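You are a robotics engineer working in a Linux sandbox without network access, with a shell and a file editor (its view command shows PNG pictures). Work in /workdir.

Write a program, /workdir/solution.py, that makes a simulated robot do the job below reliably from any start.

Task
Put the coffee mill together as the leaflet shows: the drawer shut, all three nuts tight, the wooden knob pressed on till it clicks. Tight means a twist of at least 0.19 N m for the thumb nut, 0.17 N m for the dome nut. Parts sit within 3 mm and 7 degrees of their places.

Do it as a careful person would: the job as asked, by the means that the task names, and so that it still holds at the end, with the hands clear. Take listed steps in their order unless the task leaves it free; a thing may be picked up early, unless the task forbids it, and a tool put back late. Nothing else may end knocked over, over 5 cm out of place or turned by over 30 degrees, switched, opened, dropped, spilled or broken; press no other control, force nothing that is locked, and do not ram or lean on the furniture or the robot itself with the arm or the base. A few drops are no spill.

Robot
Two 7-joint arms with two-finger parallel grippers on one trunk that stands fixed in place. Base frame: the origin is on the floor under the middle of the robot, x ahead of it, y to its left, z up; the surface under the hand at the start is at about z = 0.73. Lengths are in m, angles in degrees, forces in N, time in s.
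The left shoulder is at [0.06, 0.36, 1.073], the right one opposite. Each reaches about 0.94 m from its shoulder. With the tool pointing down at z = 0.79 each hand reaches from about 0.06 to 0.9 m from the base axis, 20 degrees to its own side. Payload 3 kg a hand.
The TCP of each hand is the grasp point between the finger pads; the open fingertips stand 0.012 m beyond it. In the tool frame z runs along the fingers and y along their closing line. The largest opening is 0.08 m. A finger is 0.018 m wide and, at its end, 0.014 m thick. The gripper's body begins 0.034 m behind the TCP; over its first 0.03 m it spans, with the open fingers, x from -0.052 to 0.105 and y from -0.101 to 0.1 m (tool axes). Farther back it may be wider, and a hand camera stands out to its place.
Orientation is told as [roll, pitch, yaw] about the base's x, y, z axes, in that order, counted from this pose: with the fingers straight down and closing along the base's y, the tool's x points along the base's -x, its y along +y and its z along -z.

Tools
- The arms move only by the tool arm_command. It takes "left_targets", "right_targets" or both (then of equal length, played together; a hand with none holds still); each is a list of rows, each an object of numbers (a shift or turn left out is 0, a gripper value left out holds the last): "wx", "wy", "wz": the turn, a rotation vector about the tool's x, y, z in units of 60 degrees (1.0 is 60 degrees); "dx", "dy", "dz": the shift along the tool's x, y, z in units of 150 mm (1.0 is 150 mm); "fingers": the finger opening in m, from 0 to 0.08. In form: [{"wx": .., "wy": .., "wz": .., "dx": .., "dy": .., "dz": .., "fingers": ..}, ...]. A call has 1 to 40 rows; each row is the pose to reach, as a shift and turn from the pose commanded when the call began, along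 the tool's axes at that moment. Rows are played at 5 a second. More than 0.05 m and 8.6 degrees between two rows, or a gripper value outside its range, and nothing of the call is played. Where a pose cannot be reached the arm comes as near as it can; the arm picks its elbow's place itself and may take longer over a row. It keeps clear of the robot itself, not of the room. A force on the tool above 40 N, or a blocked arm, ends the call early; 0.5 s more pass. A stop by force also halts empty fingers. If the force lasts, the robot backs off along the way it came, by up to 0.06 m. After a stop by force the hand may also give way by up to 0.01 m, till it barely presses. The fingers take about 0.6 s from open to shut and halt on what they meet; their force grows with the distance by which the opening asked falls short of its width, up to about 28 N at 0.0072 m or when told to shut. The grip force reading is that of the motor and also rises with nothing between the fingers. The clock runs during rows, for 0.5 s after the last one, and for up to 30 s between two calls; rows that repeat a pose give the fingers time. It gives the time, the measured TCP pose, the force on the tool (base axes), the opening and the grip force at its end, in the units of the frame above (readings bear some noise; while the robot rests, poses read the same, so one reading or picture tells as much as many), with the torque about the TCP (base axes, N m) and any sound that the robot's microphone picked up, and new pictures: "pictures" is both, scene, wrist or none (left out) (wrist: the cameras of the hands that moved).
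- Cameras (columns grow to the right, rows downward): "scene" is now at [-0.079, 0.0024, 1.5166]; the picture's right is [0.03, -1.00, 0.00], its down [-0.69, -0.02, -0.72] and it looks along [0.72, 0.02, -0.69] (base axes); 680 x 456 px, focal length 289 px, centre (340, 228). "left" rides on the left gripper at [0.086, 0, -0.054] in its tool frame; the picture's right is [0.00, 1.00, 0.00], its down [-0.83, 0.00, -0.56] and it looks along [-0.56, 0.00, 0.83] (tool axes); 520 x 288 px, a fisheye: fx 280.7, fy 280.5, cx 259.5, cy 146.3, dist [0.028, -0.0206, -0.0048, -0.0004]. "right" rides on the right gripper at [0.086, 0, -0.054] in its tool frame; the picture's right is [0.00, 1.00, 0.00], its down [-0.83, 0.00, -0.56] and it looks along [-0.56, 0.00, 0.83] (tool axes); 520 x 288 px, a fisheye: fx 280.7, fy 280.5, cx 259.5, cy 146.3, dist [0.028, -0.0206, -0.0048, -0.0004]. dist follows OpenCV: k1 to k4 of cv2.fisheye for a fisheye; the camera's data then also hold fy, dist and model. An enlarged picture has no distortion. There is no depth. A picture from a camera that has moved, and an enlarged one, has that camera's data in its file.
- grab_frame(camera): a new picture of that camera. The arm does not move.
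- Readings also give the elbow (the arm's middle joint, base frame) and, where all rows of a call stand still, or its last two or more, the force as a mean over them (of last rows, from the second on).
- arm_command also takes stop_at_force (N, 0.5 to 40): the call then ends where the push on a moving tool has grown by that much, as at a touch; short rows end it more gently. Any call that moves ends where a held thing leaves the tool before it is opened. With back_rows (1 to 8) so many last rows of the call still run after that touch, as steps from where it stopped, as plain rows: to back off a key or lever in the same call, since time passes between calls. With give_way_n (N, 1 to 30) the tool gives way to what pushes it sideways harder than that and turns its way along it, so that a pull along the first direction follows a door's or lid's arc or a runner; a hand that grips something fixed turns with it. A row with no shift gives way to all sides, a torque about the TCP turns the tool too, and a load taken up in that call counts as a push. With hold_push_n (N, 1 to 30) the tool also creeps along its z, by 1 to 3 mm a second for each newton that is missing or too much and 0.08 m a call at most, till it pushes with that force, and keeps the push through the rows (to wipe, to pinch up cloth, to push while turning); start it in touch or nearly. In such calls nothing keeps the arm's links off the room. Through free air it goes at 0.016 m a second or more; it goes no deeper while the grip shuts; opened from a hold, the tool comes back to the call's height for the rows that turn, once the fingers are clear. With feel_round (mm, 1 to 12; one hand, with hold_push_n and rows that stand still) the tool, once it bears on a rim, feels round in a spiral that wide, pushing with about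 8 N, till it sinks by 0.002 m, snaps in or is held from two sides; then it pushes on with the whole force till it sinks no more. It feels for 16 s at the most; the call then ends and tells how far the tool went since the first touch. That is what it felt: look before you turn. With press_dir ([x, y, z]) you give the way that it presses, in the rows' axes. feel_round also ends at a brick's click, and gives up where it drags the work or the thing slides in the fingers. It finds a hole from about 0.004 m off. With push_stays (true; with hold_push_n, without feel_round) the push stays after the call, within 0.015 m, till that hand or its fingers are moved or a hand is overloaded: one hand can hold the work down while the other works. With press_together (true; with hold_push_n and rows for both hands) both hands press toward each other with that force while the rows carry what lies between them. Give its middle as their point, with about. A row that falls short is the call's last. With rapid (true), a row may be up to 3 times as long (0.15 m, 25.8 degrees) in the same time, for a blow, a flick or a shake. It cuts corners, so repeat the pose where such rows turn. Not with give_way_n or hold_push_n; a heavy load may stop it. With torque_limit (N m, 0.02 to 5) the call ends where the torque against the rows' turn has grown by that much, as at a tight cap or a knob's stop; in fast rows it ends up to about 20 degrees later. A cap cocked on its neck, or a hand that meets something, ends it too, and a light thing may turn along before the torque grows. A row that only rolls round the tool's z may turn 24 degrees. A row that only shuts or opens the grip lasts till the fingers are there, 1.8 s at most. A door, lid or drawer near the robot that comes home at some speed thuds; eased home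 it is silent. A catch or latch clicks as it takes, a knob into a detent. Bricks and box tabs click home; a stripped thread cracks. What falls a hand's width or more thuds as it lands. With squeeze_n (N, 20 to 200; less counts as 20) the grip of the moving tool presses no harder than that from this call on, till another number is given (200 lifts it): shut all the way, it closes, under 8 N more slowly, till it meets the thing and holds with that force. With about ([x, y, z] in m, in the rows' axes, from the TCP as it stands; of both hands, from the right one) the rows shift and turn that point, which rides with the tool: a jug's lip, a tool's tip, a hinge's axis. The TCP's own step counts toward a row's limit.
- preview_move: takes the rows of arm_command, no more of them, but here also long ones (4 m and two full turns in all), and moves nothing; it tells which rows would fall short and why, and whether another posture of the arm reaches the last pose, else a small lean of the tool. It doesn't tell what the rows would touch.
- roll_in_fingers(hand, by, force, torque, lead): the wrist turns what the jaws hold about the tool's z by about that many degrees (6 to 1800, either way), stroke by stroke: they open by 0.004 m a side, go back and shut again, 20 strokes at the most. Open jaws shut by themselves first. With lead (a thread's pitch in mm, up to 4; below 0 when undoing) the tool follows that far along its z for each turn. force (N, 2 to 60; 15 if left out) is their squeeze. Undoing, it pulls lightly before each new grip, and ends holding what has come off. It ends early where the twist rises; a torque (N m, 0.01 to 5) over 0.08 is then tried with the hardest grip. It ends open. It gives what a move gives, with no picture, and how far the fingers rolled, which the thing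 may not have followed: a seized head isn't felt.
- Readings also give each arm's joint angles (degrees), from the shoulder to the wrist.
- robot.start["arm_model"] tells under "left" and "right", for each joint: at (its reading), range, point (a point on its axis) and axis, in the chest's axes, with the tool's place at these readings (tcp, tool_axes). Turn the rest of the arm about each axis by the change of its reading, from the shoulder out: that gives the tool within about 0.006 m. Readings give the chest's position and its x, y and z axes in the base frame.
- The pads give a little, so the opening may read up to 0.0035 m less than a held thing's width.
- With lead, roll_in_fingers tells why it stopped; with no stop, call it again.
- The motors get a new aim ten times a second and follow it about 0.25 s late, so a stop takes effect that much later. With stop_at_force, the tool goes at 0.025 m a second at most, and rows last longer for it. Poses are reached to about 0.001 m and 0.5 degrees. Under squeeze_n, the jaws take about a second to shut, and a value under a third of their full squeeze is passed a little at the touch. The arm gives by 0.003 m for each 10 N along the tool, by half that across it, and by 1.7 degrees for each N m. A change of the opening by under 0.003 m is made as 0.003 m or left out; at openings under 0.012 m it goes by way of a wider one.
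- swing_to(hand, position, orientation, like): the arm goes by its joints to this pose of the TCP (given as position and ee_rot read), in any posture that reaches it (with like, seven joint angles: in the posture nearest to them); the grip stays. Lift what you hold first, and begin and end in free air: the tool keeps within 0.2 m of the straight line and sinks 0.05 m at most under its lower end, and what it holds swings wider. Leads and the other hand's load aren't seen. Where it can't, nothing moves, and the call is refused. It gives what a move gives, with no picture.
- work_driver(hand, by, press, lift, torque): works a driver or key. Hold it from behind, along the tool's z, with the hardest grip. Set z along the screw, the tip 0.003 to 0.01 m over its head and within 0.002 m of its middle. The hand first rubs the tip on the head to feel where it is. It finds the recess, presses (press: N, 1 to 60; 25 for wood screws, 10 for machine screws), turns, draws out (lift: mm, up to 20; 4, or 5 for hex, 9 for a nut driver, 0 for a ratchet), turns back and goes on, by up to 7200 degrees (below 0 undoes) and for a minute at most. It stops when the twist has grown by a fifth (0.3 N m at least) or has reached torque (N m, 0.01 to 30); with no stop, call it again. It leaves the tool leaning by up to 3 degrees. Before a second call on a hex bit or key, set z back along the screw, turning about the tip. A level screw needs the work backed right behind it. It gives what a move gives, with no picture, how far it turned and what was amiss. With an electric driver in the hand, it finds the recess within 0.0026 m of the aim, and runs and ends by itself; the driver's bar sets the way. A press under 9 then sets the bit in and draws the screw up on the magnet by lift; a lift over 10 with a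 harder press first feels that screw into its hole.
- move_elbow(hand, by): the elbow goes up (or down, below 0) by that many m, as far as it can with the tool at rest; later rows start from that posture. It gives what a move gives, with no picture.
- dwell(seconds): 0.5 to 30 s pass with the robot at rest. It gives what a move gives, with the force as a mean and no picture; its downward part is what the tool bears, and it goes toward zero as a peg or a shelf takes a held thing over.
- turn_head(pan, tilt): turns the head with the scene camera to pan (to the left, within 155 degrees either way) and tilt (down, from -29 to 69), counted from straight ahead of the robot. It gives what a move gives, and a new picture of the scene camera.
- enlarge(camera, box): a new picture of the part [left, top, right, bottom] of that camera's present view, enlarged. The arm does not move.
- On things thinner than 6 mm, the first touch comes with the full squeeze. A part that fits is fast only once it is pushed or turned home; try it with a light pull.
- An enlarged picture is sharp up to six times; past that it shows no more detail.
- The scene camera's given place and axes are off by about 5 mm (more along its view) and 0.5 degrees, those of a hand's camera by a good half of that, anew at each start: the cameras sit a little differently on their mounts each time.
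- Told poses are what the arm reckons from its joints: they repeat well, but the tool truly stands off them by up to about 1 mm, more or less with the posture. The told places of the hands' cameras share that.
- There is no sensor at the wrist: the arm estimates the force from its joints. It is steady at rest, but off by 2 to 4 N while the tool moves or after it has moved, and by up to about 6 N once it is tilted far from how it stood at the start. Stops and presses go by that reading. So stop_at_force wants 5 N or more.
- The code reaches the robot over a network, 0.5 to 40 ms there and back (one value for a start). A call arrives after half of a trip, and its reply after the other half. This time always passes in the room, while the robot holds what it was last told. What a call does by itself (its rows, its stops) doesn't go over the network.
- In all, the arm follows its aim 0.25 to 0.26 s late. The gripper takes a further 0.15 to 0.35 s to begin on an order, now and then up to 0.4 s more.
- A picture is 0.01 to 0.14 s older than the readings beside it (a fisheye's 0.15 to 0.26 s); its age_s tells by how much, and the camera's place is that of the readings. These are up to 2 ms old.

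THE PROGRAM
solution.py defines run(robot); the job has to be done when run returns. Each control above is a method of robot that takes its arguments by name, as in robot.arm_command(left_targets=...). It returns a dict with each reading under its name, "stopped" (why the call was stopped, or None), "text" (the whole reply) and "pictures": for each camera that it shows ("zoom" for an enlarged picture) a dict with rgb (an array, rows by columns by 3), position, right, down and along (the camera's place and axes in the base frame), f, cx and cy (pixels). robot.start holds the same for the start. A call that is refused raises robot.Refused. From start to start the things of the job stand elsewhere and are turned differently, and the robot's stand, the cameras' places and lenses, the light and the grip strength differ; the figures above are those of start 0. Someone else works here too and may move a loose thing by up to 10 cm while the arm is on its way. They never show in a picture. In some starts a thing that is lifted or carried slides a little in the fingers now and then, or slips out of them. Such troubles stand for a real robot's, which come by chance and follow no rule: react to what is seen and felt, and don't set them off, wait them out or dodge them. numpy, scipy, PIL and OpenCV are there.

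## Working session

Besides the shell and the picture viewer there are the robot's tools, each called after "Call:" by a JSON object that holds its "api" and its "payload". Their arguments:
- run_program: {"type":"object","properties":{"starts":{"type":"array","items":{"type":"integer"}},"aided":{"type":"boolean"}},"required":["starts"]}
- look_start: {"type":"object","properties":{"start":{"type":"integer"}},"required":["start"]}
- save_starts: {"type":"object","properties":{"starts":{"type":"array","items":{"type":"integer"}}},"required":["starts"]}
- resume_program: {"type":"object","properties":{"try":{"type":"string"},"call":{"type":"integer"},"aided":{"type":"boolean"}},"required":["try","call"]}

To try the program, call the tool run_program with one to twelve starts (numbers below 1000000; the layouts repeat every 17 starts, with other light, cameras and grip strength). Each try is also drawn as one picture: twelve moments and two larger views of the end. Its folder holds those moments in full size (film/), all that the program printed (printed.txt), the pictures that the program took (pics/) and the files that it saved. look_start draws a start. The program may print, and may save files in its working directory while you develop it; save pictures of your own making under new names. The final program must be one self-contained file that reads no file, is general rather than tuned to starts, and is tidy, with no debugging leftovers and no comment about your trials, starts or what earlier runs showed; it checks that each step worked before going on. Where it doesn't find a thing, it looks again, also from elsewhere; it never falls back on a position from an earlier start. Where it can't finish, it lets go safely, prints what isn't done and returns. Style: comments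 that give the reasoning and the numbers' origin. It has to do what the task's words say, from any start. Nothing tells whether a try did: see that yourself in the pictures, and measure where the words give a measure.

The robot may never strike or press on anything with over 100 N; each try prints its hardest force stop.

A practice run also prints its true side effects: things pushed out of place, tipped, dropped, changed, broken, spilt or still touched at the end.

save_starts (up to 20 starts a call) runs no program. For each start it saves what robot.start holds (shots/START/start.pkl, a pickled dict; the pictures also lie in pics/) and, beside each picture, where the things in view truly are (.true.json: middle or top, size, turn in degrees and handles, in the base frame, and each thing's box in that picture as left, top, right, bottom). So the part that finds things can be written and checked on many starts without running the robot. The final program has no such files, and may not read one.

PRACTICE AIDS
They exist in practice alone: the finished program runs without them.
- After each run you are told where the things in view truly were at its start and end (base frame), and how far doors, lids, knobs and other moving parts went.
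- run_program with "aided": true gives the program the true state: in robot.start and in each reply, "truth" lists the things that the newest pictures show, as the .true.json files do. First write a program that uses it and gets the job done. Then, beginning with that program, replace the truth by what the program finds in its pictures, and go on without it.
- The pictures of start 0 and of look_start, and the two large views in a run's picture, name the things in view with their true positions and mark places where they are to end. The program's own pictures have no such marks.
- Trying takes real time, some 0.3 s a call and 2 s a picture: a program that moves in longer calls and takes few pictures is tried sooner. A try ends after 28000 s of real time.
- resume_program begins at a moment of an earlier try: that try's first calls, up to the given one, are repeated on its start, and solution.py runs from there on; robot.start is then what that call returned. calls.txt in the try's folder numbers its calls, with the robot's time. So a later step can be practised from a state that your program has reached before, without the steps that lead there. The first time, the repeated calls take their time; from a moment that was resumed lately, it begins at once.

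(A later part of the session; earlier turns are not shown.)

```bash
cd /workdir; cat dev/dbg.py dev/mk.sh dev/lg.sh dev/x15.py dev/x17.py dev/x18.py
```

```text
# ---- development helpers (not part of the final program)
import pickle, os, time
SHAPES={'mill case':CASE,'mill drawer':DRAWER,'ring burr':RING_BURR,'cone burr':CONE_BURR,'copper hopper':HOPPER,'brass bush':BUSH,'setting ring':SETTING_RING,'steel collar':COLLAR,'crank':CRANK,'thumb nut':THUMB_NUT,'dome nut':DOME_NUT,'wooden knob':KNOB}
def true_pose(t):
    sh=SHAPES[t['name']]; P=upright([0,0,0],t['yaw']+90); m=P.at(sh.middle)
    return upright([t['centre'][0]-m[0],t['centre'][1]-m[1],t['foot_top_z'][0]],t['yaw']+90)
def truth(link,name,k=0):
    L=[t for t in link.readings.get('truth',[]) if t['name']==name]
    return L[k] if len(L)>k else None
def tsay(link,*names):
    for t in link.readings.get('truth',[]):
        if t['name'] in names: print('   T',t['name'],t['centre'],'yaw',t['yaw']+90,'tilt',t['tilt'],t['foot_top_z'])
def ps(p): return f"({p.p[0]*1000:.2f},{p.p[1]*1000:.2f},{p.p[2]*1000:.2f} r{np.round(Rotation.from_matrix(p.R).as_euler('xyz',degrees=True),2).tolist()})"
def say(h,tag='',goal=None):
    r=h.link.readings
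    e='' if goal is None else f" err {np.round((h.pose.p-goal.p)*1000,2).tolist()} {np.round(turn_vector(h.pose.R@goal.R.T),2).tolist()}"
    print(f"{tag} {h.side[0]} t{r['clock']:.0f} {ps(h.pose)}{e} F{h.read('contact_force')} T{h.read('ft_torque')} gap {h.gap} {h.read('grasp_force')}", (r['stopped'] or '')[:130])
def extra(h):
    t=h.link.readings['text'].split('\n')
    print('   |',' | '.join(x for x in t if not x.startswith(('left','right','chest','head','clock','truth')))[:600])
_n=[0]
def draw(v,items,tag=''):
    im=(255*(v.rgb/255.)**0.7).astype(np.uint8).copy()
    for sh,po in items:
        _,px,n=v.outline(sh,po)
        for p in px: cv2.circle(im,tuple(np.round(p*16).astype(int)),14,(0,255,255),-1,cv2.LINE_AA,4)
    _n[0]+=1
    cv2.imwrite(f'v{_n[0]:03d}_{tag}.jpg',im[::-1,::-1,::-1])
def shot(link,cam,box=None,tag=''):
    r=link.call('enlarge',camera=cam,box=box)['pictures']['zoom'] if box else link.robot.grab_frame(camera=cam)['pictures'][cam]
    _n[0]+=1; im=(255*(r['rgb']/255.)**0.7).astype(np.uint8)
    cv2.imwrite(f'v{_n[0]:03d}_{tag}.jpg',im[:,:,::-1] if cam=='scene' else im[::-1,::-1,::-1])
NAMES={id(v):k.split()[-1] if k.split()[-1] not in('burr','nut') else k.split()[0] for k,v in SHAPES.items()}
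TRUE={'case':'mill case','drawer':'mill drawer','hopper':'copper hopper'}
_fit=fit_shape; VERB=[1]; KEEP=[1]; LAST=[]
def fit_shape(views,shape,pose,spread,reach,mount_spread=(0,)*6):
    f=_fit(views,shape,pose,spread,reach,mount_spread); LAST.append((f,views[-1],shape)); del LAST[:-5]
    if VERB[0] and not isinstance(views[0],Plan) and not (shape is SQUARE and abs(wrap(pose.yaw,10))<1e-6):
        nm=NAMES.get(id(shape),'?')
        d=(f.pose.p-pose.p)*1000
        print(f"  fit[{_n[0]+1}] {nm} {ps(f.pose)} d{np.round(d,2).tolist()} sup{np.round(f.support,2).tolist()}"+(f" mount {ps(f.mount)}" if any(mount_spread) else ''))
        if KEEP[0]: pickle.dump((nm,pk(f.pose),pk(f.mount),[(v.rgb,pk(v.camera),v.f,v.centre,[(NAMES.get(id(a)),pk(b)) for a,b in v.screens]) for v in views]),open(f'f{_n[0]+1:03d}_{nm}.pkl','wb'))
        v=views[-1]; c=v.camera; v.camera=c@f.mount; draw(v,[(shape,f.pose)],nm); v.camera=c
    return f
_go=Hand.go
def go(self,*a,**k):
    r=_go(self,*a,**k)
    if not r or 'hold_push_n' in k: say(self,'  STOP')
    return r
Hand.go=go
def from_truth(job):
    seen={}
    for p in job.bench.parts:
        nm=TRUE.get(p.name,p.name); k=seen.get(nm,0); seen[nm]=k+1
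        t=truth(job.link,nm,k)
        if t: p.pose=true_pose(t)
def pk(p): return None if p is None else (p.p,p.R)
def upk(t): return None if t is None else Pose(*t)
def save_state(job,tag):
    P=job.bench.parts
    st=dict(parts=[(pk(p.place),p.held,p.base is not None,p.done) for p in P],hands=[(pk(h.eye),pk(h.aim),P.index(h.part) if h.part else None,pk(h.held),h.lens,pk(h.told_eye),h.grip and (P.index(h.part) if h.part else None,pk(h.grip.pose))) for h in job.hands],calls=CALLS[0],site=pk(job.bench.site))
    pickle.dump(st,open(f'state_{tag}.pkl','wb')); print('== state',tag,'call',CALLS[0],'t',job.link.readings['clock'],f'cpu {time.process_time():.0f}')
CALLS=[0]; _call=Link.call
def call(self,name,**k):
    CALLS[0]+=1; return _call(self,name,**k)
Link.call=call
def load_state(robot,cls,path):
    st=pickle.load(open(path,'rb')); CALLS[0]=st['calls']
    robot.start=dict(robot.start); pics={}
    for s,h in zip(('left','right'),st['hands']): pics[s]=h[4]
    robot.start['pictures']=pics
    job=cls(robot)
    for p,(a,b,c,d) in zip(job.bench.parts,st['parts']): p.place,p.held,p.base,p.done=upk(a),b,job.bench.case if c else None,d
    job.bench.site=upk(st['site'])
    for h,(e,a,l,s,_,te,g) in zip(job.hands,st['hands']):
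        h.told_eye,h.eye,h.aim,h.held=upk(te),upk(e),upk(a),upk(s); h.part=None if l is None else job.bench.parts[l]
        if h.part: h.grip=Grip(h,h.part.holds[0],upk(g[1]) if isinstance(g,tuple) else h.held.inverse())
    return job

_inh=Handler.slid
def check_load(self,h):
    was=h.held; VERB[0]=0; LAST.clear()
    try: return _inh(self,h)
    finally:
        VERB[0]=1; f,v,sh=max(LAST,key=lambda r:r[0].support[0]+0.05*(r is LAST[0]))
        print(f'  load[{_n[0]+1}]',h.part.name,ps(was),'seen d',np.round((f.pose.p-was.p)*1000,2).tolist(),np.round(turn_vector(f.pose.R@was.R.T),2).tolist(),np.round([r[0].support[0] for r in LAST],2).tolist(),f'across {v.across(sh,f.pose,was)*1000:.2f}','SLID' if h.held is not was else '','gap',h.gap)
        draw(v,[(sh,f.pose)],'held')
Handler.slid=check_load
def attempt(f):
    import traceback
    try: f()
    except Exception: print(traceback.format_exc()[-700:])
_re=Hand.raise_elbow
def raise_elbow(self):
    e=self.read('elbow'); t=self.link.readings['clock']; _re(self)
    if self.link.readings['clock']!=t: print('  elbow',self.side,np.round(e,2).tolist(),'->',np.round(self.read('elbow'),2).tolist(),f"{self.link.readings['clock']-t:.1f}s")
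Hand.raise_elbow=raise_elbow

TRUTH={}
def call(self,name,**k):
    CALLS[0]+=1; r=_call(self,name,**k)
    if name=='roll_in_fingers': print('  roll',r.get('fingers rolled'),r['stopped'])
    for nm in {t['name'] for t in r.get('truth',[])}: TRUTH[nm]=[t for t in r['truth'] if t['name']==nm]
    for key in r:
        if not key.startswith(('left','right','chest','head','clock','truth','text','pictures','stopped','fingers rolled','strokes','arm_model','stops so far')) and r[key]: print(f"  KEY t{r.get('clock')} call {CALLS[0]}",key,str(r[key])[:200])
    return r
Link.call=call
def tshort(*names):
    for n in names or TRUTH:
        for t in TRUTH.get(n,[]):
            if n in SHAPES: print('   T',n,t['centre'],'yaw',t['yaw']+90,'tilt',t['tilt'],t['foot_top_z'])
_lower=Handler.lower
def lower(self,hand,seat,*a,**k):
    r=_lower(self,hand,seat,*a,**k); print(f'  lowered {hand.part.name}: {(hand.load.p[2]-seat.p[2])*1000:.2f} above, F',hand.read('contact_force')); return r
Handler.lower=lower
_take=Handler.take
def take(self,part,grip,**k):
    print(f"  take {part.name} {grip.hand.side} t{self.link.readings['clock']:.0f}",ps(part.pose@grip.pose)); _take(self,part,grip,**k); print('  taken gap',grip.hand.gap,grip.hand.read('grasp_force'))
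Handler.take=take
_survey=Handler.survey
def survey(self):
    r=_survey(self); row=[]
    for p in self.bench.parts:
        T=TRUTH.get(TRUE.get(p.name,p.name))
        if not p.place: row.append(p.name+' MISSING')
        elif T and not p.base and not p.held:
            e=min(flat(true_pose(t).p-p.pose.p) for t in T)*1000
            if e>4: row.append(f'{p.name} {e:.0f}')
    print(f"  survey t{self.link.readings['clock']:.0f}",row)
    for h in r:
        for pl in r[h]: _n[0]+=1; cv2.imwrite(f'v{_n[0]:03d}_plan.jpg',pl.rgb[...,::-1])
    return r
Handler.survey=survey
_travel=Bench.travel
def travel(self,hand,goal,*a,**k):
    try: _travel(self,hand,goal,*a,**k)
    except Astray: say(hand,'  LOST'); raise
    except Trouble: say(hand,'  MISS',goal); print('   joints',hand.read('joint angles'),hand.link.readings['text'][:200].replace('\n',' ')); raise
Bench.travel=travel
_recover=Job.recover
def recover(self,trouble):
    print(f"  RECOVER t{self.link.readings['clock']:.0f} call {CALLS[0]}"); shot(self.link,'scene',[200,130,500,330],'recover')
    SUM.append(f'[{trouble}]')
    if isinstance(trouble,Astray): tshort(TRUE.get(trouble.part.name,trouble.part.name))
    _recover(self,trouble)
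Job.recover=recover
SUM=[]
def play(J,first=0,last=99):
    r=_play(J,first,last)
    if r: J.bench.park(J.left); J.bench.park(J.right)
    shot(J.link,'scene',[250,150,430,300],'end'); tshort()
    print(' '*3000); print('SUMMARY',r,' '.join(SUM))
def _play(J,first=0,last=99):
    import traceback
    for k,(name,part,step) in enumerate(J.steps()):
        if first<=k<=last:
            print(f'#{k} {name}'); SUM.append(f"#{k}:{J.link.readings['clock']:.0f}")
            try: J.attempt(step)
            except Exception as e: print(traceback.format_exc()[-900:]); SUM.append(repr(e)); shot(J.link,'scene',[200,130,500,330],'fail'); return False
            if part: part.done=True; tshort(TRUE.get(part.name,part.name),*(['mill case'] if part.base else []))
            save_state(J,str(k))
    return True
#!/bin/bash
# mk.sh EXPERIMENT : builds solution.py from the modules, the helpers and an experiment
cd /workdir; cat src/[0-9]*.py dev/dbg.py "$@" > solution.py; python3 -m py_compile solution.py
#!/bin/bash
# lg.sh RUN_START FROM_STEP FIRST LAST [WIDTH]: a compact piece of a log
sed -n "/^#$2 /,\$p" /workdir/runs/$1/printed.txt | grep -v '^ *$' | grep -v elbow | sed -e 's/ r\[-\?0.0, -\?0.0, / y/; s/ d\[[^]]*\]//; s/ stopped in row/ row/; s/(\(left\|right\) hand)//' | awk '{k=$2 substr($3,1,5)} $1 ~ /^fit/ && k==p {next} {p=k; print}' | sed -n "$3,$4p" | cut -c1-${5:-190}
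def run(robot):
    KEEP[0]=0; play(Job(robot))
def run(robot):
    KEEP[0]=0; VERB[0]=0
    J=load_state(robot,Job,'/workdir/runs/033_start12/state_6.pkl')
    h=J.left; h.aim=h.pose; case=J.bench.case
    def nut():
        v=J.sight(h,case); f=fit_shape([v],CASE,case.pose,(4,4,0.5,0,0,4),4); case.pose=f.pose
        return f"{[t['yaw'] for t in TRUTH['thumb nut'] if t['centre'][2]>0.8][0]:.0f}/{TRUTH['mill case'][0]['yaw']:.0f}/{f.pose.yaw:.1f}"
    base=stance([*h.pose.p[:2],0.820+0.018],0)
    h.go(base,stride=3*MM,rest=3,fingers=0.034); say(h,'deep'); print(nut())
    def back():
        h.set_fingers(0.034,5); h.go(base,rest=2)
    for sq in (20,26):
        h.set_fingers(0.0,8,squeeze_n=sq); out=[]; a=0
        for step in (4,6,9,13,18,18):
            a+=step; h.go(base@upright([0,0,0],-a),rest=4); out.append(f"{step}:{nut()}")
            if case.pose.yaw<-6: break
        print(sq,h.read('grasp_force'),' '.join(out)); back()
    for sq,pace in ((20,8),(20,13),(20,20)):
        h.set_fingers(0.0,8,squeeze_n=sq)
        h.go(*[base@upright([0,0,0],-pace*k) for k in (1,2,3)],rest=4); print(sq,'pace',pace,nut()); back()
        if case.pose.yaw<-20: break
def run(robot):
    J=Job(robot); h=J.right; l=J.left
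    l.go(stance([0.6,0.16,0.95],-90,45),rest=2)
    for yaw in (0,90,180):
        h.go(stance([0.6,-0.2,0.92],yaw),rest=5)
        v=l.look(h.pose.at([0,0,0.11]),0.16)
        im=(255*(v.rgb/255.)**0.7).astype(np.uint8).copy()
        for p in v.project(h.pose.at(hand_points(0.08))): cv2.circle(im,tuple(np.round(p).astype(int)),1,(255,0,0),-1)
        for y in (-0.1,0.1):
            cv2.putText(im,'+y' if y>0 else '-y',tuple(np.round(v.project(h.pose.at([0,y,0.02]))).astype(int)),0,0.6,(0,255,0),2)
        cv2.imwrite(f'h{yaw:03d}.jpg',im[::-1,::-1,::-1])
```

```bash
cd /workdir; grep -h "KEY" runs/03*/printed.txt | sed -e 's/t[0-9.]* call [0-9]*//' | sort | uniq -c | sort -rn | head -20; echo; grep -h "fit\[.*drawer" runs/03[0-3]*/printed.txt | grep -v mount | cut -c1-150 | tail -20; python3 - <<'E'
import glob
from PIL import Image
import collections
c=collections.Counter(Image.open(f).size for f in glob.glob('/workdir/runs/033_start12/pics/*zoom*.png'))
print(c.most_common(8))
E
ls runs | tail -30; du -sh runs; df -h /workdir | tail -1
```

```text
      1   KEY  the right tool went since the first touch [0.0023, 0.0018, -0.0048]
      1   KEY  the right tool went since the first touch [-0.0027, 0.0018, -0.0059]
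      1   KEY  the right tool went since the first touch [-0.0021, 0.0053, -0.0046]
      1   KEY  the right tool went since the first touch [-0.0002, -0.0013, -0.0016]
      1   KEY  heard snap

  fit[9] drawer (588.38,189.22,730.37 r[0.0, 0.0, 6.35]) d[-0.19, -0.17, 0.24] sup[0.89]
  fit[20] drawer (589.13,90.25,739.42 r[0.0, 0.0, -0.54]) d[0.89, -0.17, -0.33] sup[0.99]
  fit[7] drawer (595.01,167.17,730.14 r[0.0, 0.0, -3.02]) d[0.9, 0.03, 0.14] sup[0.89]
  fit[8] drawer (595.02,167.18,730.13 r[0.0, 0.0, -3.05]) d[-0.09, -0.96, 0.13] sup[0.89]
  fit[9] drawer (595.00,167.14,730.07 r[0.0, 0.0, -3.09]) d[-0.01, -0.04, -0.07] sup[0.82]
  fit[20] drawer (589.17,80.13,739.61 r[0.0, 0.0, -0.06]) d[1.0, 0.21, -0.0] sup[0.89]
  fit[7] drawer (592.63,133.85,729.95 r[0.0, 0.0, 12.79]) d[0.21, 0.46, -0.05] sup[0.89]
  fit[8] drawer (592.63,133.86,729.95 r[0.0, 0.0, 12.78]) d[0.2, -0.53, -0.05] sup[0.89]
  fit[9] drawer (592.85,133.82,729.79 r[0.0, 0.0, 12.77]) d[0.22, -0.03, -0.16] sup[0.85]
  fit[20] drawer (587.92,48.84,739.15 r[0.0, 0.0, -0.32]) d[1.52, -0.55, -0.37] sup[0.97]
  fit[7] drawer (594.69,108.26,730.06 r[0.0, 0.0, 10.8]) d[0.9, 0.44, 0.06] sup[0.85]
  fit[8] drawer (594.69,108.26,730.06 r[0.0, 0.0, 10.8]) d[0.9, 0.44, 0.06] sup[0.85]
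  fit[9] drawer (594.66,108.10,730.14 r[0.0, 0.0, 10.8]) d[-0.03, -0.16, 0.07] sup[0.77]
  fit[7] drawer (627.37,174.01,730.17 r[0.0, 0.0, 3.72]) d[0.71, -0.02, 0.17] sup[0.88]
  fit[8] drawer (627.39,174.01,730.16 r[0.0, 0.0, 3.73]) d[-0.27, -0.02, 0.16] sup[0.88]
  fit[9] drawer (627.07,173.96,730.24 r[0.0, 0.0, 3.68]) d[-0.3, -0.06, 0.07] sup[0.76]
  fit[20] drawer (588.73,29.83,739.79 r[0.0, 0.0, -0.44]) d[0.3, -0.62, -0.01] sup[0.77]
  fit[7] drawer (612.25,183.18,730.10 r[0.0, 0.0, 14.07]) d[0.46, 0.73, 0.1] sup[0.86]
  fit[8] drawer (612.26,183.19,730.10 r[0.0, 0.0, 14.07]) d[0.46, -0.26, 0.1] sup[0.86]
  fit[9] drawer (612.10,183.38,730.17 r[0.0, 0.0, 14.08]) d[-0.16, 0.2, 0.07] sup[0.86]
[((520, 520), 242), ((680, 456), 8)]
026_start12
026_start13
026_start14
026_start15
026_start16
026_start9
027_start0
027_start1
027_start12
027_start15
028_start0
029_start0
030_start0
030_start1
030_start12
030_start15
031_start15
032_start15
033_start0
033_start1
033_start12
033_start2
033_start3
033_start4
034_start12
035_start12
036_start12
037_start12
038_start12
039_start0
2.1G	runs
/dev/vda        252G  3.5G   78G   5% /
```

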